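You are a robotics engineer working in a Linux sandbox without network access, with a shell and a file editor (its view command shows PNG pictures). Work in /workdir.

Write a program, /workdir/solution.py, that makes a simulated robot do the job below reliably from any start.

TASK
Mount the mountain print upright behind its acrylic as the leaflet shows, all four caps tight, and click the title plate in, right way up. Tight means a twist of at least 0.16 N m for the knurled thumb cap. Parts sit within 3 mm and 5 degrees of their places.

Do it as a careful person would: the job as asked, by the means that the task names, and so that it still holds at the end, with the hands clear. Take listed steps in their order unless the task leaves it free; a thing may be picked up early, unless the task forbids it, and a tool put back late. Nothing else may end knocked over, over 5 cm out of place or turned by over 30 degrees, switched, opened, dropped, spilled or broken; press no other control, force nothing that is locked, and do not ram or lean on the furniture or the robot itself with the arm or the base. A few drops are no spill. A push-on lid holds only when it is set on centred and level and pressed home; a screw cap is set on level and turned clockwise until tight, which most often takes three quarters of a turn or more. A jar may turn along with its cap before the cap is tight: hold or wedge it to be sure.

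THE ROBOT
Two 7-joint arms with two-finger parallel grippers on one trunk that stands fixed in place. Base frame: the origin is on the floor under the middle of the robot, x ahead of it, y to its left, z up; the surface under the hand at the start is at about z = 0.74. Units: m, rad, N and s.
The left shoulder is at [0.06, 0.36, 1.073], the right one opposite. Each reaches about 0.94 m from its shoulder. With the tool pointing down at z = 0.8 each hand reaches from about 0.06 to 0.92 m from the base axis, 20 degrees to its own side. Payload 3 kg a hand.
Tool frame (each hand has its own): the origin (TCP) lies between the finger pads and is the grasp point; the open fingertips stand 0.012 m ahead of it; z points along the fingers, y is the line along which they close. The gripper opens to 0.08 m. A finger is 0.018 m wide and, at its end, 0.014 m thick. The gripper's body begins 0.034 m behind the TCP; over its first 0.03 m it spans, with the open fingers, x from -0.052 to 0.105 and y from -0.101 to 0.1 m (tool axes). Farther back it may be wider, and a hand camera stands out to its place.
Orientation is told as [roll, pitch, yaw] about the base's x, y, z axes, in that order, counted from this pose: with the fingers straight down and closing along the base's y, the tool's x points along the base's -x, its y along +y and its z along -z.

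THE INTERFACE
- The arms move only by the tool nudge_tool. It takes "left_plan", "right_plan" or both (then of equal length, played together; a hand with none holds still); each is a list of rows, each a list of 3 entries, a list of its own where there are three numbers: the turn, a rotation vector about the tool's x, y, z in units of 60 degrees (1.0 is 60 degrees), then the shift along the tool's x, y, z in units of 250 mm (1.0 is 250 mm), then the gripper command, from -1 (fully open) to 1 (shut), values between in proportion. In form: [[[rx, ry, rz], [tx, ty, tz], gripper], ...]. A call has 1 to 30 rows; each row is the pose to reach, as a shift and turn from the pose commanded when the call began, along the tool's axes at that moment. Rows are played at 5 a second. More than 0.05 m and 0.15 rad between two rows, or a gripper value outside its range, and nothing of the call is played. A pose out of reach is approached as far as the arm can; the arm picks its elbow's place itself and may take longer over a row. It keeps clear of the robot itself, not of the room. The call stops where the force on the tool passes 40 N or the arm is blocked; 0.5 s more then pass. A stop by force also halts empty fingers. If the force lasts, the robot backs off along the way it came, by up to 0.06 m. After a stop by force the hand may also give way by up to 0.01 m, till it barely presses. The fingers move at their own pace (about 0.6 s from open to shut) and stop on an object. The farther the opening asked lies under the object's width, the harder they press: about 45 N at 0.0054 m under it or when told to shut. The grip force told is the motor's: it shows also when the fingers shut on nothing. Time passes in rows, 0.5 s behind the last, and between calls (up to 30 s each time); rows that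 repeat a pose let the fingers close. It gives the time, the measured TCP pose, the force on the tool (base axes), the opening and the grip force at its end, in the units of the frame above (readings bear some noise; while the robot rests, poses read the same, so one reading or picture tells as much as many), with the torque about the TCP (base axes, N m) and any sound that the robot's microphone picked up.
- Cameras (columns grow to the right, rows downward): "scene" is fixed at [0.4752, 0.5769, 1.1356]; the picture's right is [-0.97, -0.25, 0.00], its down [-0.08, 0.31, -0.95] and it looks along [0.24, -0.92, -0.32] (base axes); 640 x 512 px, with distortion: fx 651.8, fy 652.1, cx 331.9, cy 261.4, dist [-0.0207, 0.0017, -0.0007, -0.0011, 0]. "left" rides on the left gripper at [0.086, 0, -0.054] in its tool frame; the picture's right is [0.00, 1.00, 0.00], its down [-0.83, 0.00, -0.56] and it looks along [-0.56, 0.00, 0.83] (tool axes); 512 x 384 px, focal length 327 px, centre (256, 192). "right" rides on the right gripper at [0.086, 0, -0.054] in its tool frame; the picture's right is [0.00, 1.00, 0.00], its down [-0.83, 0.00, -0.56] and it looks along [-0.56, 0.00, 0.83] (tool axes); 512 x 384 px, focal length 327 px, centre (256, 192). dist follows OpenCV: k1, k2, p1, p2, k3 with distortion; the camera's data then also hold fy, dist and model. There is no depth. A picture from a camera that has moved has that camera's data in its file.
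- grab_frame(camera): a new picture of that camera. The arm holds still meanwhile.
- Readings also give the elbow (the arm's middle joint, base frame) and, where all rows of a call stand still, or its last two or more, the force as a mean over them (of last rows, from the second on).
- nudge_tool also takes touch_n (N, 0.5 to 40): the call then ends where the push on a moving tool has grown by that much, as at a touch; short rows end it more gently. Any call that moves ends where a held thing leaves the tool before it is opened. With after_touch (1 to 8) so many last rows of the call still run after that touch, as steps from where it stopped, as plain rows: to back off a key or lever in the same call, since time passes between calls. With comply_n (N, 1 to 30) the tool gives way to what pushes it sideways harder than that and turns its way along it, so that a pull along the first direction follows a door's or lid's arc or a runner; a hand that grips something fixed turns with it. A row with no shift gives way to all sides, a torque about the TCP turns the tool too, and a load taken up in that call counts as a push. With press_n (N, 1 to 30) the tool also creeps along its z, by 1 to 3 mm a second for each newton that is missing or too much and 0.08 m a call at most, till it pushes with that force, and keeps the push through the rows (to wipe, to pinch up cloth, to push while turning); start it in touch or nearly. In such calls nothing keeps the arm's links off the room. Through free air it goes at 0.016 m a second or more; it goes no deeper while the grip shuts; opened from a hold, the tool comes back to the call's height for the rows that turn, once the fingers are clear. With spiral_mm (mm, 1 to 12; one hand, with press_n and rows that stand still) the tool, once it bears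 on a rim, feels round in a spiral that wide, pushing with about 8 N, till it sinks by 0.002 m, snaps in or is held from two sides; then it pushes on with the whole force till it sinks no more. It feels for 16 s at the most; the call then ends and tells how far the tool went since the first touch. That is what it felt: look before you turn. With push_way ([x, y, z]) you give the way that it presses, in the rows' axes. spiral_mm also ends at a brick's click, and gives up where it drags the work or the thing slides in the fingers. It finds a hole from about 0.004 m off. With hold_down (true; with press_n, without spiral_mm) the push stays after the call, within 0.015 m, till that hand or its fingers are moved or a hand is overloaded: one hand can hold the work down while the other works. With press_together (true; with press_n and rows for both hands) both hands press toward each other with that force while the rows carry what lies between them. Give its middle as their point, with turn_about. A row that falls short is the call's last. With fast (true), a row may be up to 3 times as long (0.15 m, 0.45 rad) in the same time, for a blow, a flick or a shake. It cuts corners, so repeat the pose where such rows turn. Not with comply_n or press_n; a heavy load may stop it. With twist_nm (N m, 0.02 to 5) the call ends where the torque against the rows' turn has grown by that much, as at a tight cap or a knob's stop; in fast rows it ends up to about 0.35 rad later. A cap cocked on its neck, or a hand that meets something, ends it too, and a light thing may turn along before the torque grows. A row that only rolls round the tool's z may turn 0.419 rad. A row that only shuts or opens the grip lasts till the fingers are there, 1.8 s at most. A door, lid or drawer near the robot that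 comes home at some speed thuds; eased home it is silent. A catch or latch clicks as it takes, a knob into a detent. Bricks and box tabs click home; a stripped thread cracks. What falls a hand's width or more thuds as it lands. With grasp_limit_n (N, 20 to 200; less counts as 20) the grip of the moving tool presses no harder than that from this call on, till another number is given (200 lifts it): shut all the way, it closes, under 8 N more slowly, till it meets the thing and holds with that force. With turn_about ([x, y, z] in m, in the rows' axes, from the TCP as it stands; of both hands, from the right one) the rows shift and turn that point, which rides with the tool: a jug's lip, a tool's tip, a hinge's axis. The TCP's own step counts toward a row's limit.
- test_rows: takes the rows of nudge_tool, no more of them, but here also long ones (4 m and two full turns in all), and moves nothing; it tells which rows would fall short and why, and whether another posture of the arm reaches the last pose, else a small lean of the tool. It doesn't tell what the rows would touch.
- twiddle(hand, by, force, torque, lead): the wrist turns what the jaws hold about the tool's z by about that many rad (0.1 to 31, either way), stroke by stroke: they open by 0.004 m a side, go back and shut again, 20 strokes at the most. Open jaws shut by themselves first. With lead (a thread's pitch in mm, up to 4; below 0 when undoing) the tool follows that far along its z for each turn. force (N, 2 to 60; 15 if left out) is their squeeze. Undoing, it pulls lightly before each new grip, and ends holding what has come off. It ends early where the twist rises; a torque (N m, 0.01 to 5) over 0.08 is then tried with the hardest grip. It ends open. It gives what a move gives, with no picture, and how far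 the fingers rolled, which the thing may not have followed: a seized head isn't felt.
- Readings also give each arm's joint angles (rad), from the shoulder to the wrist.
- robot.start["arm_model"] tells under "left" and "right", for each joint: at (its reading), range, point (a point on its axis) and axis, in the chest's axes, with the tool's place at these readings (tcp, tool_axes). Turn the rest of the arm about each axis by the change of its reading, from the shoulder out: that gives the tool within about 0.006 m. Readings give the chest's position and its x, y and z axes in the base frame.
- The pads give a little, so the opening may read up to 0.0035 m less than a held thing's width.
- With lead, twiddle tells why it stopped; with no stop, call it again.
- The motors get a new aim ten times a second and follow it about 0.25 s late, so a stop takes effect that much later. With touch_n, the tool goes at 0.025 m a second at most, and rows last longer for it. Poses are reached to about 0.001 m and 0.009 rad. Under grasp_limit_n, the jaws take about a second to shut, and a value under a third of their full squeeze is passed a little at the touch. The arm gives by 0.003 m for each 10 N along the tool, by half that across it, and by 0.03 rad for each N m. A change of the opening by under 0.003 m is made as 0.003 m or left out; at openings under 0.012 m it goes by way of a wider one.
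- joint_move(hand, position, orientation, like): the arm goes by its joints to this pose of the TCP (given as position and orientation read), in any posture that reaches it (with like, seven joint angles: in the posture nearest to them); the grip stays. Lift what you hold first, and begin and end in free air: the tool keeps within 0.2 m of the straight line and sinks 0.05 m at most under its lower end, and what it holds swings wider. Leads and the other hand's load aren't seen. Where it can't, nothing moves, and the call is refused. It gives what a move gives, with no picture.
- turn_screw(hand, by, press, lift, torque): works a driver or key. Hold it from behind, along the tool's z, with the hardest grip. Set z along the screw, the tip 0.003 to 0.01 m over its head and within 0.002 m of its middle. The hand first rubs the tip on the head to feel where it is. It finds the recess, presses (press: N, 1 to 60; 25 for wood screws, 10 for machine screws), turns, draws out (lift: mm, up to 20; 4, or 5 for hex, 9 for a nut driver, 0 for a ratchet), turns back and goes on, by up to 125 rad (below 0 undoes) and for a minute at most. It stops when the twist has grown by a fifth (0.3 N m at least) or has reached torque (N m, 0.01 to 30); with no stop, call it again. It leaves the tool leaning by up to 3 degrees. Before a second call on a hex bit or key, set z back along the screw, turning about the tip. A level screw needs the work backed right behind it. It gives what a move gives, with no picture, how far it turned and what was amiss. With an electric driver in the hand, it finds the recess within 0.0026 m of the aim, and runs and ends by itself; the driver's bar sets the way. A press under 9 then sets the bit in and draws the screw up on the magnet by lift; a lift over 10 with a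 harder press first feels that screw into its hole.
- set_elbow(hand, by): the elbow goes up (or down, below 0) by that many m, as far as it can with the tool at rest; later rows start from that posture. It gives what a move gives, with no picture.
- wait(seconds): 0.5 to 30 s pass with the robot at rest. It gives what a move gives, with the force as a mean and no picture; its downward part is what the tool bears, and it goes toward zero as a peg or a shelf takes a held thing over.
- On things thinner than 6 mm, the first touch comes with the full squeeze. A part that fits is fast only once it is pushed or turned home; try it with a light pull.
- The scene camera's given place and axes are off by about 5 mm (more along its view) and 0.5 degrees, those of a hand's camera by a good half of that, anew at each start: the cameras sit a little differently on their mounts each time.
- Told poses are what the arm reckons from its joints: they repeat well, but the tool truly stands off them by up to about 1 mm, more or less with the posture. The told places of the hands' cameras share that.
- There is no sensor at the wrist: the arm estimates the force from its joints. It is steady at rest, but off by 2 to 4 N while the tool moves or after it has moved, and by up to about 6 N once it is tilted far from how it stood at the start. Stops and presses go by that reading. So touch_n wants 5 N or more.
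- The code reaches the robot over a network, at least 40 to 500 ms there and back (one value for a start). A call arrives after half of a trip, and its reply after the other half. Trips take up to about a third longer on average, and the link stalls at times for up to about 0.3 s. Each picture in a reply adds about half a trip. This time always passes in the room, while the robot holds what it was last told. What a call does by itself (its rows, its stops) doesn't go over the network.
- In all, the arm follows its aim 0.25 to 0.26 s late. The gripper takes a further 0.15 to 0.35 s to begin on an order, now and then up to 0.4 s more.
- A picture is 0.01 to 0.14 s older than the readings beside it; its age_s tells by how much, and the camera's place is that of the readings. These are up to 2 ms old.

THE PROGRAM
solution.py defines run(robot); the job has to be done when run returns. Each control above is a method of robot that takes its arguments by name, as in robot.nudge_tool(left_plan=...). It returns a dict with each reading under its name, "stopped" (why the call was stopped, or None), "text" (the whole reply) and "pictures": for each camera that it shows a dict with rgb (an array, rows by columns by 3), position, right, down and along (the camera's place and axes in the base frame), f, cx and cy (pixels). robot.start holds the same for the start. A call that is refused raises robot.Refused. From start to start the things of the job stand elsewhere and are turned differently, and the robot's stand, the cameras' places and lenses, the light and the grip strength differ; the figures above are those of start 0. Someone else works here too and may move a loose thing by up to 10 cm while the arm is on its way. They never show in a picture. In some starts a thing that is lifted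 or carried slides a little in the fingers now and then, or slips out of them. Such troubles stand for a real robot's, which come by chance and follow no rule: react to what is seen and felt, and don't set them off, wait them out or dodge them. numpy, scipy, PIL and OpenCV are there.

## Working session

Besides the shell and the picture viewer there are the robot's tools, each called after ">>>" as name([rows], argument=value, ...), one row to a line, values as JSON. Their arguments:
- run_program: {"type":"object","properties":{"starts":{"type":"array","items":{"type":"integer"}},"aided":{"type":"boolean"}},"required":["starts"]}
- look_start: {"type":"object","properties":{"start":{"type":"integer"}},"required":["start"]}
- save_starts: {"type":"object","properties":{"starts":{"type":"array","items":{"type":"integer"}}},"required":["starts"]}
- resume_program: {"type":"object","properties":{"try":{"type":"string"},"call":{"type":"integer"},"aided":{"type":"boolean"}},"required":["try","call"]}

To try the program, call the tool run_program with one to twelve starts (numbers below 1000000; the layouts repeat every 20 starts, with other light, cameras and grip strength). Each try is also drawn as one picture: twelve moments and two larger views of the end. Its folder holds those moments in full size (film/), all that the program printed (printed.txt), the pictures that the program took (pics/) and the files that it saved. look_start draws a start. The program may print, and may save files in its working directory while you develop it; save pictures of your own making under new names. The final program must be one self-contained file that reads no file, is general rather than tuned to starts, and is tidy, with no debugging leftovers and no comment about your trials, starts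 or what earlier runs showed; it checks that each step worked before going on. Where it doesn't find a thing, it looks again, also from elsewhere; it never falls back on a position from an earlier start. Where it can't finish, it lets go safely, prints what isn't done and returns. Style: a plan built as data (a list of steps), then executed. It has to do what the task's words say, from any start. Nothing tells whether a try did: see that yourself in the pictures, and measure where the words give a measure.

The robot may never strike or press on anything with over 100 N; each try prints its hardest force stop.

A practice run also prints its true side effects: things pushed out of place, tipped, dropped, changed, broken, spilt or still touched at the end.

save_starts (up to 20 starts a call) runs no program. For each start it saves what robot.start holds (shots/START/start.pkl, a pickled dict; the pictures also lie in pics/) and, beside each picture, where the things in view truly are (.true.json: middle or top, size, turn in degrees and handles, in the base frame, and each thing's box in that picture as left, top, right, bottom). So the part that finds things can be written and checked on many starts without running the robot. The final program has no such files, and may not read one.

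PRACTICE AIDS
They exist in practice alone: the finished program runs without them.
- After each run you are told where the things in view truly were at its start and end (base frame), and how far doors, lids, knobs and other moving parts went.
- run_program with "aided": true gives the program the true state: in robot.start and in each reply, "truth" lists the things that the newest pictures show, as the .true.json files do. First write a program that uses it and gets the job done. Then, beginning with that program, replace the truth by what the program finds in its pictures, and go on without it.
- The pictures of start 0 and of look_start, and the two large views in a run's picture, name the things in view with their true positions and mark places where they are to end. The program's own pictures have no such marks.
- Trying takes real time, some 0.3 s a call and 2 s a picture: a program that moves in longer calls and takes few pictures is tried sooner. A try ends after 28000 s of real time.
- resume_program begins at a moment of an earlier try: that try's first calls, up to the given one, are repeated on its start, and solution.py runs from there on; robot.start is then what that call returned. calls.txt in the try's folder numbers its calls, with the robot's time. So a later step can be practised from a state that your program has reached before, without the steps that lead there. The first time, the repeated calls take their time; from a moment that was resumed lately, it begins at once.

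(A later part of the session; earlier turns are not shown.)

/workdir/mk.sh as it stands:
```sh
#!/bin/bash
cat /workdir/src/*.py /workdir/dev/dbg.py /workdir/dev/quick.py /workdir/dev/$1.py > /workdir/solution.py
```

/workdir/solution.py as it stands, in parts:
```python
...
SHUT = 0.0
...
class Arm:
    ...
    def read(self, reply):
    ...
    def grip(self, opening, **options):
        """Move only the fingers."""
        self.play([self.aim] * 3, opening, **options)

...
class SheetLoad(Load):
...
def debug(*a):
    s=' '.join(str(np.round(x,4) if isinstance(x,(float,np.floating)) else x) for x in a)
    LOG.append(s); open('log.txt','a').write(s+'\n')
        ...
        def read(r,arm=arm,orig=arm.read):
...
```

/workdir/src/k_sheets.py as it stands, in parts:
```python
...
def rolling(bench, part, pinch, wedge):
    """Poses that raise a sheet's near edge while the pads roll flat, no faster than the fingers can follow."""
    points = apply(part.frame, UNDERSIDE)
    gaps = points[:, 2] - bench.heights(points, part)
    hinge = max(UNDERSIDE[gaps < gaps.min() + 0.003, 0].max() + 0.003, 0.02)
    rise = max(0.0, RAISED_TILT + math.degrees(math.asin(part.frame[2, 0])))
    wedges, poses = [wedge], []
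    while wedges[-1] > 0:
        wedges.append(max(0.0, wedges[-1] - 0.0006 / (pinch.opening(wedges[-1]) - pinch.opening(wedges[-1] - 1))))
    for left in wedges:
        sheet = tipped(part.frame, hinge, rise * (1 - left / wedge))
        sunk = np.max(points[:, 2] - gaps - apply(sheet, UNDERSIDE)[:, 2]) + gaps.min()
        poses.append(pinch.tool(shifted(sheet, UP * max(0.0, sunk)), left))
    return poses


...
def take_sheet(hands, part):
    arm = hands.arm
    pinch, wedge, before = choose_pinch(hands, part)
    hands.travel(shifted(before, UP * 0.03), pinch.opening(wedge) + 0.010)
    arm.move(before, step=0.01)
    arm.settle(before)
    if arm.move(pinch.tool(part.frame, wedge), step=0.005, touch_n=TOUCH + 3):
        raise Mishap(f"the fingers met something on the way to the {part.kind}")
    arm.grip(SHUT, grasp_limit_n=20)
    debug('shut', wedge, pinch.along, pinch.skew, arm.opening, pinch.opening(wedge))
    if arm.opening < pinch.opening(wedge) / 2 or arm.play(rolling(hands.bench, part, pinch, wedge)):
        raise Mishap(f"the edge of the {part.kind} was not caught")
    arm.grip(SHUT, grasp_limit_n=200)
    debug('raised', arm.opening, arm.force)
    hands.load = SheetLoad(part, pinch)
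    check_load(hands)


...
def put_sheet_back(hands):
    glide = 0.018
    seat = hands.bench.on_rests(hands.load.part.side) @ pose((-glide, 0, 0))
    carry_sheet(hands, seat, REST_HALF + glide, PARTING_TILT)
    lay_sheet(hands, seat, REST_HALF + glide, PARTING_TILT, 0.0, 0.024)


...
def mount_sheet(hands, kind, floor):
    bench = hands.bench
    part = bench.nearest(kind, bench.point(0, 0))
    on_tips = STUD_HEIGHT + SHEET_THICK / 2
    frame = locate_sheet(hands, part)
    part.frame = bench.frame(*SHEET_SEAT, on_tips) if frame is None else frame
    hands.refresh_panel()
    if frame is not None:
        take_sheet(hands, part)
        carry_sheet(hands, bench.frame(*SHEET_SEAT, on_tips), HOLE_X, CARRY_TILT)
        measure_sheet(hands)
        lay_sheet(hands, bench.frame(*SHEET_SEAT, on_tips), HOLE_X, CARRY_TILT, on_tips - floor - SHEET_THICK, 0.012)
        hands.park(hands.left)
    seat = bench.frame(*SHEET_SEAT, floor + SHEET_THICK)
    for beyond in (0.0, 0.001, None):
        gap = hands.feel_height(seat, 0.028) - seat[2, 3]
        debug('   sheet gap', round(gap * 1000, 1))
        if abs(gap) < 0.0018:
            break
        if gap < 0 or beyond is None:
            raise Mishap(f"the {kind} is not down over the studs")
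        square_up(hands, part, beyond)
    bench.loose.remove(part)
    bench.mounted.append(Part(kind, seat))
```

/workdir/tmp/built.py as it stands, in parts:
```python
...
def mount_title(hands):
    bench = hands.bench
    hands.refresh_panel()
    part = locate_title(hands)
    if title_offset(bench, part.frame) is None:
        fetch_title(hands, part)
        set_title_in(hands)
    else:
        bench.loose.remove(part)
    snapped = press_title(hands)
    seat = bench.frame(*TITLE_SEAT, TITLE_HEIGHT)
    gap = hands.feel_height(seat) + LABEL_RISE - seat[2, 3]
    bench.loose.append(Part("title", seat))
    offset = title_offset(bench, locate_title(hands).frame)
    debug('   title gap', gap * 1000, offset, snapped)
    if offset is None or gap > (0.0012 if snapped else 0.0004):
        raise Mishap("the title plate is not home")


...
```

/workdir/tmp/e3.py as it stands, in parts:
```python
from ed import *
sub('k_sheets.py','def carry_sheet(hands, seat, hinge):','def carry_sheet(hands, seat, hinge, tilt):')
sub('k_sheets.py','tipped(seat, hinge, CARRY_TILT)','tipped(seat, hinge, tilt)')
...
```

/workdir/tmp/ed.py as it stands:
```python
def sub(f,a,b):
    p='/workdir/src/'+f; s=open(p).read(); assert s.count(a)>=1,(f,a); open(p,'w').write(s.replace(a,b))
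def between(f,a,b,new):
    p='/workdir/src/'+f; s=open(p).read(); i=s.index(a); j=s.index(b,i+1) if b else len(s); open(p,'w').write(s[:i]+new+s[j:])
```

>>> run_program(starts=[52,0,32], aided=true)

```text
start 52: the program ran to its end; ended at 841 s after 316 calls; force stops 0; side effects: none; picture: runs/039_start52/film.png
truly, at the start (base frame, m): spacer barrel middle [0.713, 0.005, 0.759], turned -63.0 degrees; spacer barrel middle [0.683, -0.181, 0.759], turned 97.0 degrees; spacer barrel middle [0.752, 0.119, 0.748], turned -177.0 degrees; spacer barrel middle [0.634, 0.065, 0.759], turned -162.0 degrees; mountain print middle [0.805, -0.037, 0.775], turned -90.0 degrees; acrylic cover middle [0.805, -0.617, 0.775], turned -90.0 degrees; knurled thumb cap middle [0.639, -0.513, 0.755], turned 161.0 degrees; knurled thumb cap middle [0.645, -0.587, 0.755], turned -90.0 degrees; knurled thumb cap middle [0.639, -0.633, 0.755], turned -60.0 degrees; knurled thumb cap middle [0.645, -0.707, 0.755], turned -90.0 degrees; title plate middle [0.62, -0.327, 0.759], turned -90.0 degrees
truly, at the end (base frame, m): spacer barrel middle [0.712, 0.005, 0.759], turned -63.0 degrees; spacer barrel middle [0.683, -0.181, 0.759], turned 97.0 degrees; spacer barrel middle [0.752, 0.119, 0.748], turned -177.0 degrees; spacer barrel middle [0.633, 0.065, 0.759], turned -162.0 degrees; mountain print middle [0.808, -0.033, 0.775], turned -87.0 degrees; acrylic cover middle [0.805, -0.617, 0.775], turned -90.0 degrees; knurled thumb cap middle [0.639, -0.513, 0.755], turned 161.0 degrees; knurled thumb cap middle [0.645, -0.587, 0.755], turned -90.0 degrees; knurled thumb cap middle [0.639, -0.633, 0.755], turned -60.0 degrees; knurled thumb cap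 middle [0.645, -0.707, 0.755], turned -90.0 degrees; title plate middle [0.62, -0.327, 0.759], turned -90.0 degrees; studded oak panel middle [0.775, -0.327, 0.775], turned -90.0 degrees; standoff job board middle [0.755, -0.327, 0.757], turned -90.0 degrees; leaflet middle [1.048, -0.352, 0.873], turned -89.0 degrees
n28 2 3 3
s28 4 3 3
full 2 2 1
s20 3 X X
{'STOP': 2, 'DETOUR': 1}

start 0: the program ran to its end; ended at 778 s after 328 calls; force stops 0; side effects: none; picture: runs/039_start0/film.png
truly, at the start (base frame, m): spacer barrel middle [0.741, -0.169, 0.759], turned -26.0 degrees; spacer barrel middle [0.663, -0.078, 0.759], turned 93.0 degrees; spacer barrel middle [0.709, 0.099, 0.759], turned -94.0 degrees; spacer barrel middle [0.77, 0.069, 0.759], turned 142.0 degrees; mountain print middle [0.805, -0.037, 0.775], turned -90.0 degrees; acrylic cover middle [0.805, -0.617, 0.775], turned -90.0 degrees; knurled thumb cap middle [0.645, -0.527, 0.755], turned -90.0 degrees; knurled thumb cap middle [0.629, -0.576, 0.755], turned 91.0 degrees; knurled thumb cap middle [0.645, -0.647, 0.755], turned -90.0 degrees; knurled thumb cap middle [0.645, -0.707, 0.755], turned -90.0 degrees; title plate middle [0.604, -0.377, 0.752], turned 1.0 degrees
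truly, at the end (base frame, m): spacer barrel middle [0.741, -0.169, 0.759], turned -26.0 degrees; spacer barrel middle [0.662, -0.078, 0.759], turned 93.0 degrees; spacer barrel middle [0.708, 0.099, 0.759], turned -94.0 degrees; spacer barrel middle [0.769, 0.069, 0.759], turned 142.0 degrees; mountain print middle [0.804, -0.035, 0.775], turned -89.0 degrees; title plate middle [0.604, -0.377, 0.752], turned 1.0 degrees; studded oak panel middle [0.775, -0.327, 0.775], turned -90.0 degrees; standoff job board middle [0.755, -0.327, 0.757], turned -90.0 degrees; leaflet middle [1.049, -0.297, 0.873], turned -92.0 degrees
n28 3 0 0
s28 3 5 1
full 1 0 1
s20 1 2 2
{'DETOUR': 1}

start 32: the program ran to its end; ended at 761 s after 327 calls; force stops 0; side effects: none; picture: runs/039_start32/film.png
truly, at the start (base frame, m): spacer barrel middle [0.713, 0.005, 0.759], turned -63.0 degrees; spacer barrel middle [0.683, -0.181, 0.759], turned 97.0 degrees; spacer barrel middle [0.752, 0.119, 0.748], turned -177.0 degrees; spacer barrel middle [0.634, 0.065, 0.759], turned -162.0 degrees; mountain print middle [0.805, -0.037, 0.775], turned -90.0 degrees; acrylic cover middle [0.805, -0.617, 0.775], turned -90.0 degrees; knurled thumb cap middle [0.639, -0.513, 0.755], turned 161.0 degrees; knurled thumb cap middle [0.645, -0.587, 0.755], turned -90.0 degrees; knurled thumb cap middle [0.639, -0.633, 0.755], turned -60.0 degrees; knurled thumb cap middle [0.645, -0.707, 0.755], turned -90.0 degrees; title plate middle [0.62, -0.327, 0.759], turned -90.0 degrees; standoff job board middle [0.755, -0.327, 0.757], turned -90.0 degrees; studded oak panel middle [0.775, -0.327, 0.775], turned -90.0 degrees
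truly, at the end (base frame, m): spacer barrel middle [0.712, 0.005, 0.759], turned -63.0 degrees; spacer barrel middle [0.683, -0.181, 0.759], turned 97.0 degrees; spacer barrel middle [0.752, 0.119, 0.748], turned -177.0 degrees; spacer barrel middle [0.633, 0.065, 0.759], turned -162.0 degrees; mountain print middle [0.803, -0.037, 0.775], turned -89.0 degrees; acrylic cover middle [0.805, -0.617, 0.775], turned -90.0 degrees; knurled thumb cap middle [0.639, -0.513, 0.755], turned 161.0 degrees; knurled thumb cap middle [0.645, -0.587, 0.755], turned -90.0 degrees; knurled thumb cap middle [0.639, -0.633, 0.755], turned -60.0 degrees; knurled thumb cap middle [0.645, -0.707, 0.755], turned -90.0 degrees; title plate middle [0.62, -0.327, 0.759], turned -90.0 degrees; studded oak panel middle [0.775, -0.327, 0.775], turned -90.0 degrees; standoff job board middle [0.755, -0.327, 0.757], turned -90.0 degrees
n28 1 0 -1
s28 0 1 0
full 0 0 -1
s20 0 0 3
{'DETOUR': 1}
```

```bash
cd /workdir; for v in n28 s28 full s20; do for r in runs/039*; do grep -h "^$v" $r/log.txt | cut -d' ' -f2- | tr '\n' '|' | sed "s/^/$v ${r##*start}: /"; echo; done; done; grep -h -E "STOP" runs/039*/log.txt | grep -v "left the tool" | cut -c1-200
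```

```text
n28 0: 1 62 OK 3 (25.2, 6)|-2 62 OK 0 (28.3, 6)|-1 62 OK -0 (28.0, 6)|
n28 32: 0 62 OK 1 (30.7, 7)|-2 62 OK 0 (30.7, 3)|-3 62 OK -1 (31.5, 5)|
n28 52: 0 62 OK 2 (28.5, 8)|2 62 OK 3 (28.0, 8)|2 62 OK 3 (27.5, 7)|
s28 0: 4 64 OK 3 (27.5, 6)|-11 62 OK 5 (25.5, 5)|-5 62 OK 1 (27.9, 6)|
s28 32: 0 62 OK 0 (29.6, 6)|-6 62 OK 1 (30.7, 4)|-3 62 OK 0 (29.6, 6)|
s28 52: -1 62 OK 4 (28.0, 6)|-1 62 OK 3 (28.3, 7)|2 62 OK 3 (28.5, 7)|
full 0: -6 62 OK 1 (24.0, 10)|2 62 OK -0 (24.7, 11)|0 62 OK 1 (23.4, 10)|
full 32: -3 62 OK -0 (27.6, 10)|-6 62 OK 0 (27.6, 8)|0 62 OK -1 (27.3, 7)|
full 52: 1 62 OK 2 (25.7, 12)|-2 62 OK 2 (25.7, 12)|4 62 OK 1 (24.5, 11)|
s20 0: -2 62 OK 1 (29.3, 5)|-4 62 OK 2 (27.5, 4)|-2 62 OK 2 (28.1, 4)|
s20 32: -4 62 OK 0 (31.2, 2)|-3 62 OK 0 (31.7, 4)|-7 62 OK 3 (30.4, 4)|
s20 52: 5 62 OK 3 (29.3, 4)|-3 62 LOST left|4 64 LOST left|
```

```bash
cd /workdir && export PYTHONPATH=$PYTHONPATH:tmp && python3 - <<'EOF'
from ed import *
sub('k_sheets.py','arm.grip(SHUT, grasp_limit_n=20)','arm.grip(SHUT, grasp_limit_n=200)')
sub('k_sheets.py','''    arm.grip(SHUT, grasp_limit_n=200)
    debug('raised\'''','''    arm.grip(SHUT)
    debug('raised\'''')
sub('k_sheets.py','glide = 0.018','glide = 0.026')
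sub('k_sheets.py','while the pads roll flat, no faster than the fingers can follow.','while the pads roll flat, slowly enough for the fingers to keep it tight.')
EOF
./mk.sh full; python3 -c "import ast;ast.parse(open('solution.py').read())"; python3 -m pyflakes solution.py 2>/dev/null | head
```

```text
(no output)
```

>>> run_program(starts=[22,27,34,35,36,37,38,59,40,31,30,28])

```text
start 22: the program ran to its end; ended at 1742 s after 666 calls; force stops 0; side effects: none; picture: runs/040_start22/film.png
truly, at the start (base frame, m): spacer barrel middle [0.561, 0.038, 0.759], turned 176.0 degrees; spacer barrel middle [0.729, -0.166, 0.759], turned 126.0 degrees; spacer barrel middle [0.529, -0.143, 0.75], turned -172.0 degrees; spacer barrel middle [0.666, 0.087, 0.759], turned -52.0 degrees; mountain print middle [0.755, -0.037, 0.775], turned -90.0 degrees; acrylic cover middle [0.755, -0.617, 0.775], turned -90.0 degrees; knurled thumb cap middle [0.613, -0.522, 0.755], turned 129.0 degrees; knurled thumb cap middle [0.595, -0.587, 0.755], turned -90.0 degrees; knurled thumb cap middle [0.595, -0.647, 0.755], turned -90.0 degrees; knurled thumb cap middle [0.595, -0.707, 0.755], turned -90.0 degrees; title plate middle [0.57, -0.327, 0.759], turned -90.0 degrees; standoff job board middle [0.705, -0.327, 0.757], turned -90.0 degrees; studded oak panel middle [0.725, -0.327, 0.775], turned -90.0 degrees
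truly, at the end (base frame, m): spacer barrel middle [0.686, -0.246, 0.777], turned 158.0 degrees; spacer barrel middle [0.806, -0.247, 0.777], turned 112.0 degrees; spacer barrel middle [0.685, -0.406, 0.777], turned -83.0 degrees; mountain print middle [0.745, -0.326, 0.788], turned -91.0 degrees; acrylic cover middle [0.745, -0.326, 0.791], turned -91.0 degrees; knurled thumb cap middle [0.806, -0.247, 0.799], turned 146.0 degrees; knurled thumb cap middle [0.805, -0.407, 0.799], turned -83.0 degrees; knurled thumb cap middle [0.686, -0.246, 0.799], turned -58.0 degrees; knurled thumb cap middle [0.685, -0.406, 0.799], turned -71.0 degrees; title plate middle [0.64, -0.326, 0.768], turned -90.0 degrees; standoff job board middle [0.705, -0.327, 0.757], turned -90.0 degrees; studded oak panel middle [0.725, -0.326, 0.775], turned -90.0 degrees
The frame is assembled.
{'DETOUR': 1, 'MISHAP': 2, 'SPIRAL': 2, 'SLID': 2, 'SOUND': 1}

start 27: the program ran to its end; ended at 1515 s after 593 calls; force stops 0; side effects: none; picture: runs/040_start27/film.png
truly, at the start (base frame, m): spacer barrel middle [0.656, -0.179, 0.759], turned -76.0 degrees; spacer barrel middle [0.492, -0.099, 0.759], turned 5.0 degrees; spacer barrel middle [0.538, -0.193, 0.759], turned -39.0 degrees; spacer barrel middle [0.518, 0.084, 0.759], turned -45.0 degrees; mountain print middle [0.705, -0.037, 0.775], turned -90.0 degrees; acrylic cover middle [0.705, -0.617, 0.775], turned -90.0 degrees; knurled thumb cap middle [0.545, -0.527, 0.755], turned -90.0 degrees; knurled thumb cap middle [0.537, -0.6, 0.755], turned -179.0 degrees; knurled thumb cap middle [0.545, -0.647, 0.755], turned -90.0 degrees; knurled thumb cap middle [0.545, -0.707, 0.755], turned -90.0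 degrees; title plate middle [0.52, -0.327, 0.759], turned -90.0 degrees
truly, at the end (base frame, m): spacer barrel middle [0.754, -0.248, 0.777], turned -101.0 degrees; spacer barrel middle [0.635, -0.248, 0.777], turned -7.0 degrees; spacer barrel middle [0.634, -0.407, 0.777], turned -90.0 degrees; mountain print middle [0.693, -0.327, 0.788], turned -90.0 degrees; acrylic cover middle [0.693, -0.328, 0.791], turned -90.0 degrees; knurled thumb cap middle [0.754, -0.248, 0.799], turned -76.0 degrees; knurled thumb cap middle [0.754, -0.408, 0.799], turned -159.0 degrees; knurled thumb cap middle [0.634, -0.247, 0.799], turned -62.0 degrees; knurled thumb cap middle [0.634, -0.407, 0.799], turned -69.0 degrees; title plate middle [0.589, -0.327, 0.768], turned -90.0 degrees; studded oak panel middle [0.674, -0.327, 0.775], turned -90.0 degrees; standoff job board middle [0.654, -0.328, 0.757], turned -90.0 degrees
The frame is assembled.
{'DETOUR': 1, 'MISHAP': 1, 'SOUND': 1}

start 34: the program ran to its end; ended at 1507 s after 596 calls; force stops 0; side effects: none; picture: runs/040_start34/film.png
truly, at the start (base frame, m): spacer barrel middle [0.491, 0.067, 0.759], turned 166.0 degrees; spacer barrel middle [0.558, -0.148, 0.759], turned 138.0 degrees; spacer barrel middle [0.802, -0.055, 0.759], turned 166.0 degrees; spacer barrel middle [0.601, -0.081, 0.759], turned 35.0 degrees; mountain print middle [0.705, -0.037, 0.775], turned -90.0 degrees; acrylic cover middle [0.705, -0.617, 0.775], turned -90.0 degrees; knurled thumb cap middle [0.527, -0.509, 0.755], turned -69.0 degrees; knurled thumb cap middle [0.545, -0.587, 0.755], turned -90.0 degrees; knurled thumb cap middle [0.545, -0.647, 0.755], turned -90.0 degrees; knurled thumb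 cap middle [0.545, -0.707, 0.755], turned -90.0 degrees; title plate middle [0.52, -0.327, 0.759], turned -90.0 degrees
truly, at the end (base frame, m): spacer barrel middle [0.633, -0.41, 0.777], turned 120.0 degrees; spacer barrel middle [0.752, -0.251, 0.777], turned 151.0 degrees; spacer barrel middle [0.632, -0.251, 0.777], turned 19.0 degrees; mountain print middle [0.693, -0.329, 0.788], turned -90.0 degrees; acrylic cover middle [0.693, -0.33, 0.791], turned -90.0 degrees; knurled thumb cap middle [0.752, -0.25, 0.799], turned -48.0 degrees; knurled thumb cap middle [0.752, -0.41, 0.799], turned -85.0 degrees; knurled thumb cap middle [0.632, -0.25, 0.799], turned -56.0 degrees; knurled thumb cap middle [0.632, -0.41, 0.799], turned -25.0 degrees; title plate middle [0.587, -0.33, 0.768], turned -90.0 degrees; studded oak panel middle [0.672, -0.33, 0.775], turned -90.0 degrees; standoff job board middle [0.653, -0.329, 0.757], turned -90.0 degrees
The frame is assembled.
{'DETOUR': 1, 'MISHAP': 1, 'SLID': 2, 'REFUSED': 1, 'SOUND': 1}

start 35: the program ran to its end; ended at 1348 s after 551 calls; force stops 0; side effects: none; picture: runs/040_start35/film.png
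truly, at the start (base frame, m): spacer barrel middle [0.55, -0.077, 0.759], turned 80.0 degrees; spacer barrel middle [0.684, -0.22, 0.759], turned 34.0 degrees; spacer barrel middle [0.58, -0.037, 0.759], turned 39.0 degrees; spacer barrel middle [0.536, -0.278, 0.759], turned -122.0 degrees; mountain print middle [0.705, -0.087, 0.775], turned -90.0 degrees; acrylic cover middle [0.705, -0.667, 0.775], turned -90.0 degrees; knurled thumb cap middle [0.545, -0.577, 0.755], turned -90.0 degrees; knurled thumb cap middle [0.545, -0.637, 0.755], turned -90.0 degrees; knurled thumb cap middle [0.545, -0.697, 0.755], turned -90.0 degrees; knurled thumb cap middle [0.543, -0.745, 0.755], turned 22.0 degrees; title plate middle [0.52, -0.377, 0.759], turned -90.0 degrees
truly, at the end (base frame, m): spacer barrel middle [0.636, -0.297, 0.777], turned 50.0 degrees; spacer barrel middle [0.755, -0.298, 0.777], turned 23.0 degrees; spacer barrel middle [0.635, -0.457, 0.777], turned -7.0 degrees; mountain print middle [0.694, -0.376, 0.788], turned -90.0 degrees; acrylic cover middle [0.696, -0.376, 0.791], turned -90.0 degrees; knurled thumb cap middle [0.755, -0.297, 0.799], turned -99.0 degrees; knurled thumb cap middle [0.754, -0.457, 0.799], turned -84.0 degrees; knurled thumb cap middle [0.635, -0.297, 0.799], turned -54.0 degrees; knurled thumb cap middle [0.634, -0.457, 0.799], turned 40.0 degrees; title plate middle [0.59, -0.376, 0.768], turned -90.0 degrees; studded oak panel middle [0.675, -0.377, 0.775], turned -90.0 degrees; standoff job board middle [0.655, -0.377, 0.757], turned -90.0 degrees
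The frame is assembled.
{'DETOUR': 1, 'SLID': 1, 'SOUND': 1}

start 36: the program ran to its end; ended at 104 s after 66 calls; force stops 0; side effects: none; picture: runs/040_start36/film.png
truly, at the start (base frame, m): spacer barrel middle [0.647, -0.104, 0.759], turned 43.0 degrees; spacer barrel middle [0.54, 0.116, 0.75], turned -129.0 degrees; spacer barrel middle [0.638, 0.115, 0.75], turned -52.0 degrees; spacer barrel middle [0.853, -0.063, 0.759], turned -149.0 degrees; mountain print middle [0.755, -0.037, 0.775], turned -90.0 degrees; acrylic cover middle [0.755, -0.617, 0.775], turned -90.0 degrees; knurled thumb cap middle [0.595, -0.527, 0.755], turned -90.0 degrees; knurled thumb cap middle [0.595, -0.587, 0.755], turned -90.0 degrees; knurled thumb cap middle [0.577, -0.658, 0.755], turned -102.0 degrees; knurled thumb cap middle [0.595, -0.707, 0.755], turned -90.0 degrees; title plate middle [0.557, -0.396, 0.753], turned -149.0 degrees
truly, at the end (base frame, m): spacer barrel middle [0.647, -0.104, 0.759], turned 43.0 degrees; spacer barrel middle [0.54, 0.116, 0.75], turned -129.0 degrees; spacer barrel middle [0.638, 0.115, 0.75], turned -52.0 degrees; spacer barrel middle [0.853, -0.063, 0.759], turned -149.0 degrees; mountain print middle [0.755, -0.037, 0.775], turned -90.0 degrees; acrylic cover middle [0.755, -0.617, 0.775], turned -90.0 degrees; knurled thumb cap middle [0.595, -0.527, 0.755], turned -90.0 degrees; knurled thumb cap middle [0.595, -0.587, 0.755], turned -90.0 degrees; knurled thumb cap middle [0.577, -0.658, 0.755], turned -102.0 degrees; knurled thumb cap middle [0.595, -0.707, 0.755], turned -90.0 degrees; title plate middle [0.557, -0.396, 0.753], turned -149.0 degrees; standoff job board middle [0.705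, -0.327, 0.757], turned -90.0 degrees; studded oak panel middle [0.725, -0.327, 0.775], turned -90.0 degrees
Stopped, as there is no room to grasp a barrel. Not done: put a barrel on the top left stud; put a barrel on the top right stud; put a barrel on the bottom left stud; put a barrel on the bottom right stud; lay the print on the barrels; lay the acrylic on the print; screw a cap tight on the top left stud; screw a cap tight on the top right stud; screw a cap tight on the bottom left stud; screw a cap tight on the bottom right stud; click the title plate in.
{'DETOUR': 1, 'LEFT': 1}

start 37: the program ran to its end; ended at 115 s after 66 calls; force stops 0; side effects: none; picture: runs/040_start37/film.png
truly, at the start (base frame, m): spacer barrel middle [0.62, 0.119, 0.748], turned -1.0 degrees; spacer barrel middle [0.648, 0.068, 0.759], turned 166.0 degrees; spacer barrel middle [0.829, -0.187, 0.759], turned -3.0 degrees; spacer barrel middle [0.566, 0.036, 0.759], turned 57.0 degrees; mountain print middle [0.755, -0.037, 0.775], turned -90.0 degrees; acrylic cover middle [0.755, -0.617, 0.775], turned -90.0 degrees; knurled thumb cap middle [0.595, -0.527, 0.755], turned -90.0 degrees; knurled thumb cap middle [0.58, -0.574, 0.755], turned -138.0 degrees; knurled thumb cap middle [0.595, -0.647, 0.755], turned -90.0 degrees; knurled thumb cap middle [0.595, -0.707, 0.755], turned -90.0 degrees; title plate middle [0.554, -0.401, 0.757], turned 89.0 degrees; standoff job board middle [0.705, -0.327, 0.757], turned -90.0 degrees
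truly, at the end (base frame, m): spacer barrel middle [0.62, 0.119, 0.748], turned -1.0 degrees; spacer barrel middle [0.648, 0.068, 0.759], turned 166.0 degrees; spacer barrel middle [0.829, -0.187, 0.759], turned -3.0 degrees; spacer barrel middle [0.566, 0.036, 0.759], turned 57.0 degrees; mountain print middle [0.755, -0.037, 0.775], turned -90.0 degrees; acrylic cover middle [0.755, -0.617, 0.775], turned -90.0 degrees; knurled thumb cap middle [0.595, -0.527, 0.755], turned -90.0 degrees; knurled thumb cap middle [0.58, -0.574, 0.755], turned -138.0 degrees; knurled thumb cap middle [0.595, -0.647, 0.755], turned -90.0 degrees; knurled thumb cap middle [0.595, -0.707, 0.755], turned -90.0 degrees; title plate middle [0.554, -0.401, 0.757], turned 89.0 degrees; standoff job board middle [0.705, -0.327, 0.757], turned -90.0 degrees; studded oak panel middle [0.725, -0.327, 0.775], turned -90.0 degrees
Stopped, as there is no room to grasp a barrel. Not done: put a barrel on the top left stud; put a barrel on the top right stud; put a barrel on the bottom left stud; put a barrel on the bottom right stud; lay the print on the barrels; lay the acrylic on the print; screw a cap tight on the top left stud; screw a cap tight on the top right stud; screw a cap tight on the bottom left stud; screw a cap tight on the bottom right stud; click the title plate in.
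{'DETOUR': 1, 'LEFT': 1}

start 38: the program ran to its end; ended at 168 s after 108 calls; force stops 0; side effects: none; picture: runs/040_start38/film.png
truly, at the start (base frame, m): spacer barrel middle [0.85, -0.046, 0.759], turned -153.0 degrees; spacer barrel middle [0.526, -0.096, 0.75], turned -97.0 degrees; spacer barrel middle [0.543, 0.053, 0.759], turned -131.0 degrees; spacer barrel middle [0.825, -0.156, 0.759], turned -141.0 degrees; mountain print middle [0.755, -0.037, 0.775], turned -90.0 degrees; acrylic cover middle [0.755, -0.617, 0.775], turned -90.0 degrees; knurled thumb cap middle [0.595, -0.527, 0.755], turned -90.0 degrees; knurled thumb cap middle [0.595, -0.587, 0.755], turned -90.0 degrees; knurled thumb cap middle [0.595, -0.647, 0.755], turned -90.0 degrees; knurled thumb cap middle [0.595, -0.707, 0.755], turned -90.0 degrees; title plate middle [0.559, -0.386, 0.753], turned -177.0 degrees
truly, at the end (base frame, m): spacer barrel middle [0.85, -0.046, 0.759], turned -153.0 degrees; spacer barrel middle [0.526, -0.096, 0.75], turned -97.0 degrees; spacer barrel middle [0.543, 0.053, 0.759], turned -131.0 degrees; spacer barrel middle [0.805, -0.247, 0.777], turned -141.0 degrees; mountain print middle [0.755, -0.037, 0.775], turned -90.0 degrees; acrylic cover middle [0.755, -0.617, 0.775], turned -90.0 degrees; knurled thumb cap middle [0.595, -0.527, 0.755], turned -90.0 degrees; knurled thumb cap middle [0.595, -0.587, 0.755], turned -90.0 degrees; knurled thumb cap middle [0.595, -0.647, 0.755], turned -90.0 degrees; knurled thumb cap middle [0.595, -0.707, 0.755], turned -90.0 degrees; title plate middle [0.559, -0.386, 0.753], turned -177.0 degrees; standoff job board middle [0.705, -0.327, 0.757], turned -90.0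 degrees; studded oak panel middle [0.725, -0.327, 0.775], turned -90.0 degrees
Stopped, as there is no room to grasp a barrel. Not done: put a barrel on the top right stud; put a barrel on the bottom left stud; put a barrel on the bottom right stud; lay the print on the barrels; lay the acrylic on the print; screw a cap tight on the top left stud; screw a cap tight on the top right stud; screw a cap tight on the bottom left stud; screw a cap tight on the bottom right stud; click the title plate in.
{'DETOUR': 1, 'LEFT': 1}

start 59: the program ran to its end; ended at 1753 s after 649 calls; force stops 0; side effects: none; picture: runs/040_start59/film.png
truly, at the start (base frame, m): spacer barrel middle [0.755, 0.087, 0.759], turned -158.0 degrees; spacer barrel middle [0.624, 0.019, 0.759], turned 88.0 degrees; spacer barrel middle [0.628, 0.067, 0.759], turned -124.0 degrees; spacer barrel middle [0.758, -0.15, 0.759], turned -52.0 degrees; mountain print middle [0.805, -0.037, 0.775], turned -90.0 degrees; acrylic cover middle [0.805, -0.617, 0.775], turned -90.0 degrees; knurled thumb cap middle [0.645, -0.527, 0.755], turned -90.0 degrees; knurled thumb cap middle [0.645, -0.587, 0.755], turned -90.0 degrees; knurled thumb cap middle [0.645, -0.647, 0.755], turned -90.0 degrees; knurled thumb cap middle [0.645, -0.707, 0.755], turned -90.0 degrees; title plate middle [0.62, -0.327, 0.759], turned -90.0 degrees
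truly, at the end (base frame, m): spacer barrel middle [0.734, -0.409, 0.777], turned 172.0 degrees; spacer barrel middle [0.734, -0.249, 0.777], turned -144.0 degrees; spacer barrel middle [0.854, -0.248, 0.777], turned 142.0 degrees; mountain print middle [0.794, -0.329, 0.788], turned -90.0 degrees; acrylic cover middle [0.794, -0.329, 0.791], turned -90.0 degrees; knurled thumb cap middle [0.854, -0.249, 0.799], turned -65.0 degrees; knurled thumb cap middle [0.854, -0.409, 0.799], turned -97.0 degrees; knurled thumb cap middle [0.734, -0.249, 0.799], turned -65.0 degrees; knurled thumb cap middle [0.734, -0.409, 0.799], turned -84.0 degrees; title plate middle [0.689, -0.329, 0.768], turned -90.0 degrees; standoff job board middle [0.755, -0.328, 0.757], turned -90.0 degrees; studded oak panel middle [0.774, -0.329, 0.775], turned -90.0 degrees
The frame is assembled.
{'DETOUR': 2, 'MISHAP': 1, 'SOUND': 1}

start 40: the program ran to its end; ended at 1661 s after 588 calls; force stops 0; side effects: none; picture: runs/040_start40/film.png
truly, at the start (base frame, m): spacer barrel middle [0.741, -0.169, 0.759], turned -26.0 degrees; spacer barrel middle [0.663, -0.078, 0.759], turned 93.0 degrees; spacer barrel middle [0.709, 0.099, 0.759], turned -94.0 degrees; spacer barrel middle [0.77, 0.069, 0.759], turned 142.0 degrees; mountain print middle [0.805, -0.037, 0.775], turned -90.0 degrees; acrylic cover middle [0.805, -0.617, 0.775], turned -90.0 degrees; knurled thumb cap middle [0.645, -0.527, 0.755], turned -90.0 degrees; knurled thumb cap middle [0.629, -0.576, 0.755], turned 91.0 degrees; knurled thumb cap middle [0.645, -0.647, 0.755], turned -90.0 degrees; knurled thumb cap middle [0.645, -0.707, 0.755], turned -90.0 degrees; title plate middle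 [0.604, -0.377, 0.752], turned 1.0 degrees
truly, at the end (base frame, m): spacer barrel middle [0.852, -0.249, 0.777], turned -130.0 degrees; spacer barrel middle [0.731, -0.409, 0.777], turned -139.0 degrees; spacer barrel middle [0.732, -0.249, 0.777], turned 117.0 degrees; mountain print middle [0.792, -0.329, 0.788], turned -90.0 degrees; acrylic cover middle [0.792, -0.329, 0.791], turned -90.0 degrees; knurled thumb cap middle [0.852, -0.249, 0.799], turned -68.0 degrees; knurled thumb cap middle [0.852, -0.409, 0.799], turned 94.0 degrees; knurled thumb cap middle [0.732, -0.249, 0.799], turned -68.0 degrees; knurled thumb cap middle [0.732, -0.409, 0.799], turned -69.0 degrees; title plate middle [0.687, -0.329, 0.768], turned -90.0 degrees; standoff job board middle [0.753, -0.328, 0.757], turned -90.0 degrees; studded oak panel middle [0.772, -0.329, 0.775], turned -90.0 degrees
The frame is assembled.
{'DETOUR': 1, 'SPIRAL': 1, 'SLID': 1, 'LEFT': 1, 'SOUND': 1}

start 31: the program ran to its end; ended at 1707 s after 656 calls; force stops 0; side effects: none; picture: runs/040_start31/film.png
truly, at the start (base frame, m): spacer barrel middle [0.503, 0.003, 0.759], turned 4.0 degrees; spacer barrel middle [0.618, -0.065, 0.759], turned 157.0 degrees; spacer barrel middle [0.656, -0.211, 0.759], turned -46.0 degrees; spacer barrel middle [0.473, -0.253, 0.748], turned -89.0 degrees; mountain print middle [0.705, -0.087, 0.775], turned -90.0 degrees; acrylic cover middle [0.705, -0.667, 0.775], turned -90.0 degrees; knurled thumb cap middle [0.545, -0.577, 0.755], turned -90.0 degrees; knurled thumb cap middle [0.535, -0.647, 0.755], turned -53.0 degrees; knurled thumb cap middle [0.545, -0.697, 0.755], turned -90.0 degrees; knurled thumb cap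 middle [0.545, -0.757, 0.755], turned -90.0 degrees; title plate middle [0.52, -0.377, 0.759], turned -90.0 degrees; studded oak panel middle [0.675, -0.377, 0.775], turned -90.0 degrees; standoff job board middle [0.655, -0.377, 0.757], turned -90.0 degrees
truly, at the end (base frame, m): spacer barrel middle [0.634, -0.456, 0.777], turned -24.0 degrees; spacer barrel middle [0.635, -0.297, 0.777], turned 142.0 degrees; spacer barrel middle [0.754, -0.297, 0.777], turned -61.0 degrees; mountain print middle [0.694, -0.376, 0.788], turned -90.0 degrees; acrylic cover middle [0.695, -0.376, 0.791], turned -90.0 degrees; knurled thumb cap middle [0.755, -0.297, 0.799], turned -67.0 degrees; knurled thumb cap middle [0.754, -0.457, 0.799], turned -36.0 degrees; knurled thumb cap middle [0.635, -0.296, 0.799], turned -101.0 degrees; knurled thumb cap middle [0.634, -0.456, 0.799], turned -80.0 degrees; title plate middle [0.589, -0.376, 0.768], turned -91.0 degrees; studded oak panel middle [0.674, -0.377, 0.775], turned -90.0 degrees; standoff job board middle [0.654, -0.377, 0.757], turned -90.0 degrees
The frame is assembled.
{'STOP': 2, 'DETOUR': 2, 'MISHAP': 3, 'SPIRAL': 1, 'SLID': 4, 'SOUND': 1}

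start 30: the program ran to its end; ended at 1586 s after 583 calls; force stops 0; side effects: none; picture: runs/040_start30/film.png
truly, at the start (base frame, m): spacer barrel middle [0.496, -0.008, 0.759], turned 82.0 degrees; spacer barrel middle [0.618, -0.239, 0.759], turned 105.0 degrees; spacer barrel middle [0.614, 0.076, 0.748], turned 8.0 degrees; spacer barrel middle [0.492, -0.471, 0.759], turned 41.0 degrees; mountain print middle [0.705, -0.087, 0.775], turned -90.0 degrees; acrylic cover middle [0.705, -0.667, 0.775], turned -90.0 degrees; knurled thumb cap middle [0.545, -0.577, 0.755], turned -90.0 degrees; knurled thumb cap middle [0.545, -0.637, 0.755], turned -90.0 degrees; knurled thumb cap middle [0.533, -0.689, 0.755], turned 0.0 degrees; knurled thumb cap middle [0.545, -0.757, 0.755], turned -90.0 degrees; title plate middle [0.543, -0.367, 0.756], turned 88.0 degrees; studded oak panel middle [0.675, -0.377, 0.775], turned -90.0 degrees; standoff job board middle [0.655, -0.377, 0.757], turned -90.0 degrees
truly, at the end (base frame, m): spacer barrel middle [0.634, -0.297, 0.777], turned 51.0 degrees; spacer barrel middle [0.754, -0.298, 0.777], turned 104.0 degrees; spacer barrel middle [0.633, -0.457, 0.777], turned -8.0 degrees; mountain print middle [0.694, -0.377, 0.788], turned -90.0 degrees; acrylic cover middle [0.694, -0.377, 0.791], turned -90.0 degrees; knurled thumb cap middle [0.755, -0.298, 0.799], turned -70.0 degrees; knurled thumb cap middle [0.754, -0.458, 0.799], turned -87.0 degrees; knurled thumb cap middle [0.635, -0.297, 0.799], turned 34.0 degrees; knurled thumb cap middle [0.634, -0.457, 0.799], turned -72.0 degrees; title plate middle [0.589, -0.377, 0.768], turned -90.0 degrees; studded oak panel middle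 [0.674, -0.377, 0.775], turned -90.0 degrees; standoff job board middle [0.655, -0.377, 0.757], turned -90.0 degrees
The frame is assembled.
{'DETOUR': 2, 'SPIRAL': 2, 'SLID': 1, 'SOUND': 1}

start 28: the program ran to its end; ended at 1488 s after 612 calls; force stops 0; side effects: none; picture: runs/040_start28/film.png
truly, at the start (base frame, m): spacer barrel middle [0.465, -0.179, 0.748], turned -81.0 degrees; spacer barrel middle [0.603, -0.263, 0.759], turned 32.0 degrees; spacer barrel middle [0.476, 0.007, 0.75], turned -135.0 degrees; spacer barrel middle [0.589, -0.172, 0.759], turned -125.0 degrees; mountain print middle [0.705, -0.137, 0.775], turned -90.0 degrees; acrylic cover middle [0.705, -0.717, 0.775], turned -90.0 degrees; knurled thumb cap middle [0.545, -0.627, 0.755], turned -90.0 degrees; knurled thumb cap middle [0.548, -0.668, 0.755], turned 99.0 degrees; knurled thumb cap middle [0.545, -0.747, 0.755], turned -90.0 degrees; knurled thumb cap middle [0.531, -0.804, 0.755], turned -79.0 degrees; title plate middle [0.52, -0.427, 0.759], turned -90.0 degrees
truly, at the end (base frame, m): spacer barrel middle [0.633, -0.35, 0.777], turned 22.0 degrees; spacer barrel middle [0.753, -0.35, 0.777], turned 17.0 degrees; spacer barrel middle [0.633, -0.51, 0.777], turned 165.0 degrees; mountain print middle [0.694, -0.43, 0.788], turned -90.0 degrees; acrylic cover middle [0.693, -0.429, 0.791], turned -90.0 degrees; knurled thumb cap middle [0.753, -0.35, 0.799], turned -53.0 degrees; knurled thumb cap middle [0.753, -0.51, 0.799], turned 103.0 degrees; knurled thumb cap middle [0.633, -0.35, 0.799], turned -55.0 degrees; knurled thumb cap middle [0.633, -0.51, 0.799], turned -64.0 degrees; title plate middle [0.588, -0.43, 0.768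], turned -90.0 degrees; studded oak panel middle [0.673, -0.43, 0.775], turned -90.0 degrees; standoff job board middle [0.654, -0.429, 0.757], turned -90.0 degrees
The frame is assembled.
{'DETOUR': 1, 'SPIRAL': 2, 'SOUND': 1}
```

```bash
cd /workdir; for s in 36 37 38; do echo == $s; grep -v "^##" runs/040_start$s/log.txt | tail -5 | cut -c1-200; done; for s in 22 27 34 35 59 40 31 30 28; do echo == $s; grep -E -B1 "MISHAP|STOP|REFUSED|SPIRAL" runs/040_start$s/log.txt | grep -v '^--' | cut -c1-230; grep -E "^time" runs/040_start$s/log.txt; done
```

```text
== 36
left [0.774 0.876 0.224]
   seen 0.1 0.04
barrel [ 0.129  0.264 -0.008] True
LEFT HAND
time 103.6 elbow [0.079, array([ 0.525, -0.43 ,  0.945])]
== 37
left [0.824 0.835 0.943]
   seen 2.4 0.12
barrel [ 0.104  0.14  -0.008] True
LEFT HAND
time 114.8 elbow [0.073, array([ 0.524, -0.427,  0.944])]
== 38
   seen 0.4 0.91
   seen 1.1 0.14
barrel [ 0.123  0.282 -0.008] True
LEFT HAND
time 167.8 elbow [0.076, array([ 0.522, -0.426,  0.944])]
== 22
   down [ 0.4  -0.39 31.9 ]
   SPIRAL [-1.6  -1.89 -0.3 ]
   sight [3.991 1.297 0.   ] 0.09
MISHAP the barrel is not where it was seen
   twist 71
MISHAP a cap did not get tight
   down [-0.257  0.319  5.778] [-0.3 -2.4  1.7]
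   SPIRAL [-1.557 -0.281  0.178]
time 1741.9 elbow [0.038, array([ 0.683, -0.596,  0.882])]
== 27
   sight [2.159 1.141 0.   ] 0.02
MISHAP the barrel is not where it was seen
time 1515.1 elbow [0.062, array([ 0.633, -0.595,  0.883])]
== 34
   seen 0.4 0.19
REFUSED it found no way there; nothing moved
   sight [0. 0. 0.] 0.0
MISHAP the cap is not where it was seen
time 1506.7 elbow [0.064, array([ 0.633, -0.596,  0.882])]
== 35
time 1348.0 elbow [0.059, array([ 0.634, -0.647,  0.883])]
== 59
   twist 24
MISHAP a cap did not get tight
time 1753.1 elbow [0.042, array([ 0.5 , -0.45,  1.05])]
== 40
SOUND snap 1619.3 ['carry_out', 'mount_title', 'set_title_in', 'play']
   SPIRAL [-0.47   0.969 -1.579]
time 1660.8 elbow [0.042, array([ 0.733, -0.598,  0.883])]
== 31
   down [ 0.322  0.031 33.993]
   SPIRAL [-0.278  0.031  0.693]
   sight [ 2.765 -0.347  0.   ] 0.03
MISHAP the barrel is not where it was seen
   sight [-0.198 -0.076  0.   ] 1.0
STOP 358.2 right stopped in row 5 (right hand): the held thing left the tool; the commanded pose is now the measured one [ 0.592 -0.022  0.796] ['fetch_barrel', 'take_barrel', 'take', 'move', 'play']
MISHAP a part slipped out of the fingers
   sight [-0.42   0.069  0.   ] 0.96
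STOP 1371.3 right stopped in row 10 (right hand): the held thing left the tool; the commanded pose is now the measured one [ 0.584 -0.626  0.836] ['onto_stud', 'carry', 'go', 'move', 'play']
MISHAP a part slipped out of the fingers
time 1706.7 elbow [0.038, array([ 0.582, -0.213,  0.888])]
== 30
   down [-0.034  0.797  6.1  ]
   SPIRAL [-1.834 -0.803  1.8  ]
SOUND snap 1539.3 ['carry_out', 'mount_title', 'set_title_in', 'play']
   SPIRAL [ 1.573 -0.664 -1.136]
time 1586.3 elbow [0.058, array([ 0.632, -0.685,  0.883])]
== 28
   down [-0.25  -0.134  6.099]
   SPIRAL [0.95  3.166 1.899]
   down [0.504 0.368 4.548] [-1.4 -0.8  0.4]
   SPIRAL [-0.496  0.468 -0.252]
time 1488.5 elbow [0.058, array([ 0.634, -0.696,  0.882])]
```

```bash
cd /workdir && for s in 22 27 34 35 59 40 31 30 28; do echo == $s; grep -E "^(shut|in hand)|sheet gap" runs/040_start$s/log.txt | sed 's/in hand//; s/   sheet gap/gap/' | tr -s ' ' | tr '\n' ';' | cut -c1-330; echo;  grep -E "^   (gap|twist|title gap)" runs/040_start$s/log.txt | sed 's/   gap/ G/; s/   twist//; s/   title gap/ T/' | tr -d '\n' | cut -c1-300; echo; done; grep twiddle runs/040_start22/log.txt | head -6
```

```text
== 22
shut 62 -0.02 -25 0.0275 0.0353; [-0.132 0.005 0.18 ] [-0.136 0.078 0.546] 0.76;gap 0.0;shut 66 0.02 25 0.0294 0.0419; [ 1.216 -1.937 -0.083] [-0.042 0.647 -0.794] 0.67;gap 0.2;

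 G -4.9 200 4 27 200 3 27 200 23 200 11 26 200 71 G 0.0 200 34 200 34 200 1 1 G -0.1 G -5.0 200 13 12 G -0.2 G -4.8 200 4 3 G -0.1 G -5.0 200 1 3 G -0.1 T -0.2 -0.0 True

== 27
shut 62 -0.02 -25 0.0269 0.0353; [-0.392 0.304 -1.33 ] [0.062 0.138 1.153] 0.78;gap 0.0;shut 66 0.02 25 0.0284 0.0419; [ 5.329 1.668 -1.76 ] [0.096 0.844 2.73 ] 0.7;gap 0.2;

 G -5.1 200 1 1 G 0.0 G -4.8 200 3 1 G -0.1 G -4.9 200 8 4 G 0.1 G -5.0 201 2 1 G 0.1 T -0.3 -0.0003 True

== 34
shut 62 -0.02 -25 0.0267 0.0353; [ 0.105 -0.227 -0.718] [-0.26 0.044 0.944] 0.73;gap -0.1;shut 66 0.02 25 0.0296 0.0419; [ 0.051 -2.434 -1.255] [-0.159 0.099 -0.747] 0.71;gap 0.0;

 G -5.0 200 1 1 G 0.0 G -5.0 200 15 17 G -0.1 G -4.9 200 2 1 G 0.0 G -4.9 G -4.9 200 9 7 G 0.1 T -0.1 0.0004 True

== 35
shut 62 -0.02 -25 0.0286 0.0353; [ 0.792 0.901 -0.346] [0.072 0.598 0.349] 0.76;gap 0.2;shut 66 0.02 25 0.0334 0.0419; [ 0.809 -1.26 0.017] [ 0.017 0.547 -0.574] 0.7;gap 0.0;

 G -5.0 200 3 5 G -0.1 G -5.0 200 15 15 G -0.1 G -4.8 200 1 1 G -0.2 G -4.8 200 1 1 G 0.0 T -0.3 -0.0005 True

== 59
shut 62 -0.02 -25 0.0255 0.0353; [ 1.99 0.88 -0.508] [0.113 0.549 0.76 ] 0.74;gap -0.1;shut 66 0.02 25 0.0281 0.0419; [ 2.666 -1.616 -1.346] [-0.111 0.536 -0.425] 0.67;gap 0.0;

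 G -5.3 201 9 8 G 0.0 G -5.2 200 67 200 33 200 2 22 200 29 201 8 24 G -0.1 201 28 200 7 41 201 1 1 G -0.3 G -5.0 200 9 10 G -0.1 G -5.1 200 14 14 G 0.0 T -0.4 -0.0007 True

== 40
shut 62 -0.02 -25 0.0255 0.0353; [-0.012 2.086 0.102] [0.073 0.519 0.706] 0.76;gap 0.1;shut 66 0.02 25 0.027 0.0419; [ 2.338 -0.288 -0.166] [ 0.07 0.655 -0.626] 0.68;gap -0.1;

 G -4.9 200 71 201 11 13 G -0.1 G -4.8 200 16 4 G 0.0 G -5.0 200 4 11 G 0.0 G -5.0 200 1 2 G -0.3 T -0.1 -0.0007 False

== 31
shut 62 -0.02 -25 0.027 0.0353; [-0.254 0.553 0.22 ] [-0.017 0.009 0.378] 0.76;gap -0.2;shut 66 0.02 25 0.0297 0.0419; [ 0.309 -1.446 0.139] [ 0.109 0.49 -0.732] 0.74;gap 0.0;

 G -5.0 200 7 11 G -0.2 G -5.2 200 7 5 G -0.3 G -4.9 200 5 5 G -0.2 G -5.1 G -5.1 201 10 2 G -0.2 T -0.3 -0.0001 True

== 30
shut 62 -0.02 -25 0.027 0.0353; [ 0.901 -0.357 -0.793] [0.181 0.523 0.449] 0.76;gap -0.1;shut 66 -0.02 25 0.0318 0.0419; [-0.186 -2.2 -0.72 ] [ 0.046 0.456 -0.53 ] 0.75;gap 0.0;

 G -5.0 200 12 16 G -0.1 G -5.1 200 1 2 G -0.1 G -5.1 200 1 1 G -0.3 G -5.0 200 1 4 G -0.2 T -0.4 -0.0008 False

== 28
shut 62 -0.02 -25 0.0301 0.0353; [-0.867 0.58 0.237] [-0.052 0.349 0.565] 0.74;gap 0.1;shut 66 0.02 25 0.0322 0.0419; [ 1.139 -1.493 -1.457] [ 0.05 0.75 -0.698] 0.69;gap 0.2;

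 G -5.0 200 1 1 G -0.1 G -4.9 200 5 8 G 0.0 G -4.7 200 1 1 G 0.1 G -4.9 201 3 43 200 7 72 200 42 200 1 1 G 0.2 T -0.1 -0.0003 True

   twiddle 30.2 17.977 7 -154 
   twiddle 12.2 9.39 8 -31 it turns too hard, or the strokes slip, at about 0.24 N m
   twiddle 5.0 0.646 4 118 it turns too hard, or the strokes slip, at about 0.70 N m
   twiddle 30.2 17.977 7 -157 
   twiddle 12.2 7.592 7 128 it turns too hard, or the strokes slip, at about 0.41 N m
   twiddle 30.2 18.5 7 -171 
```

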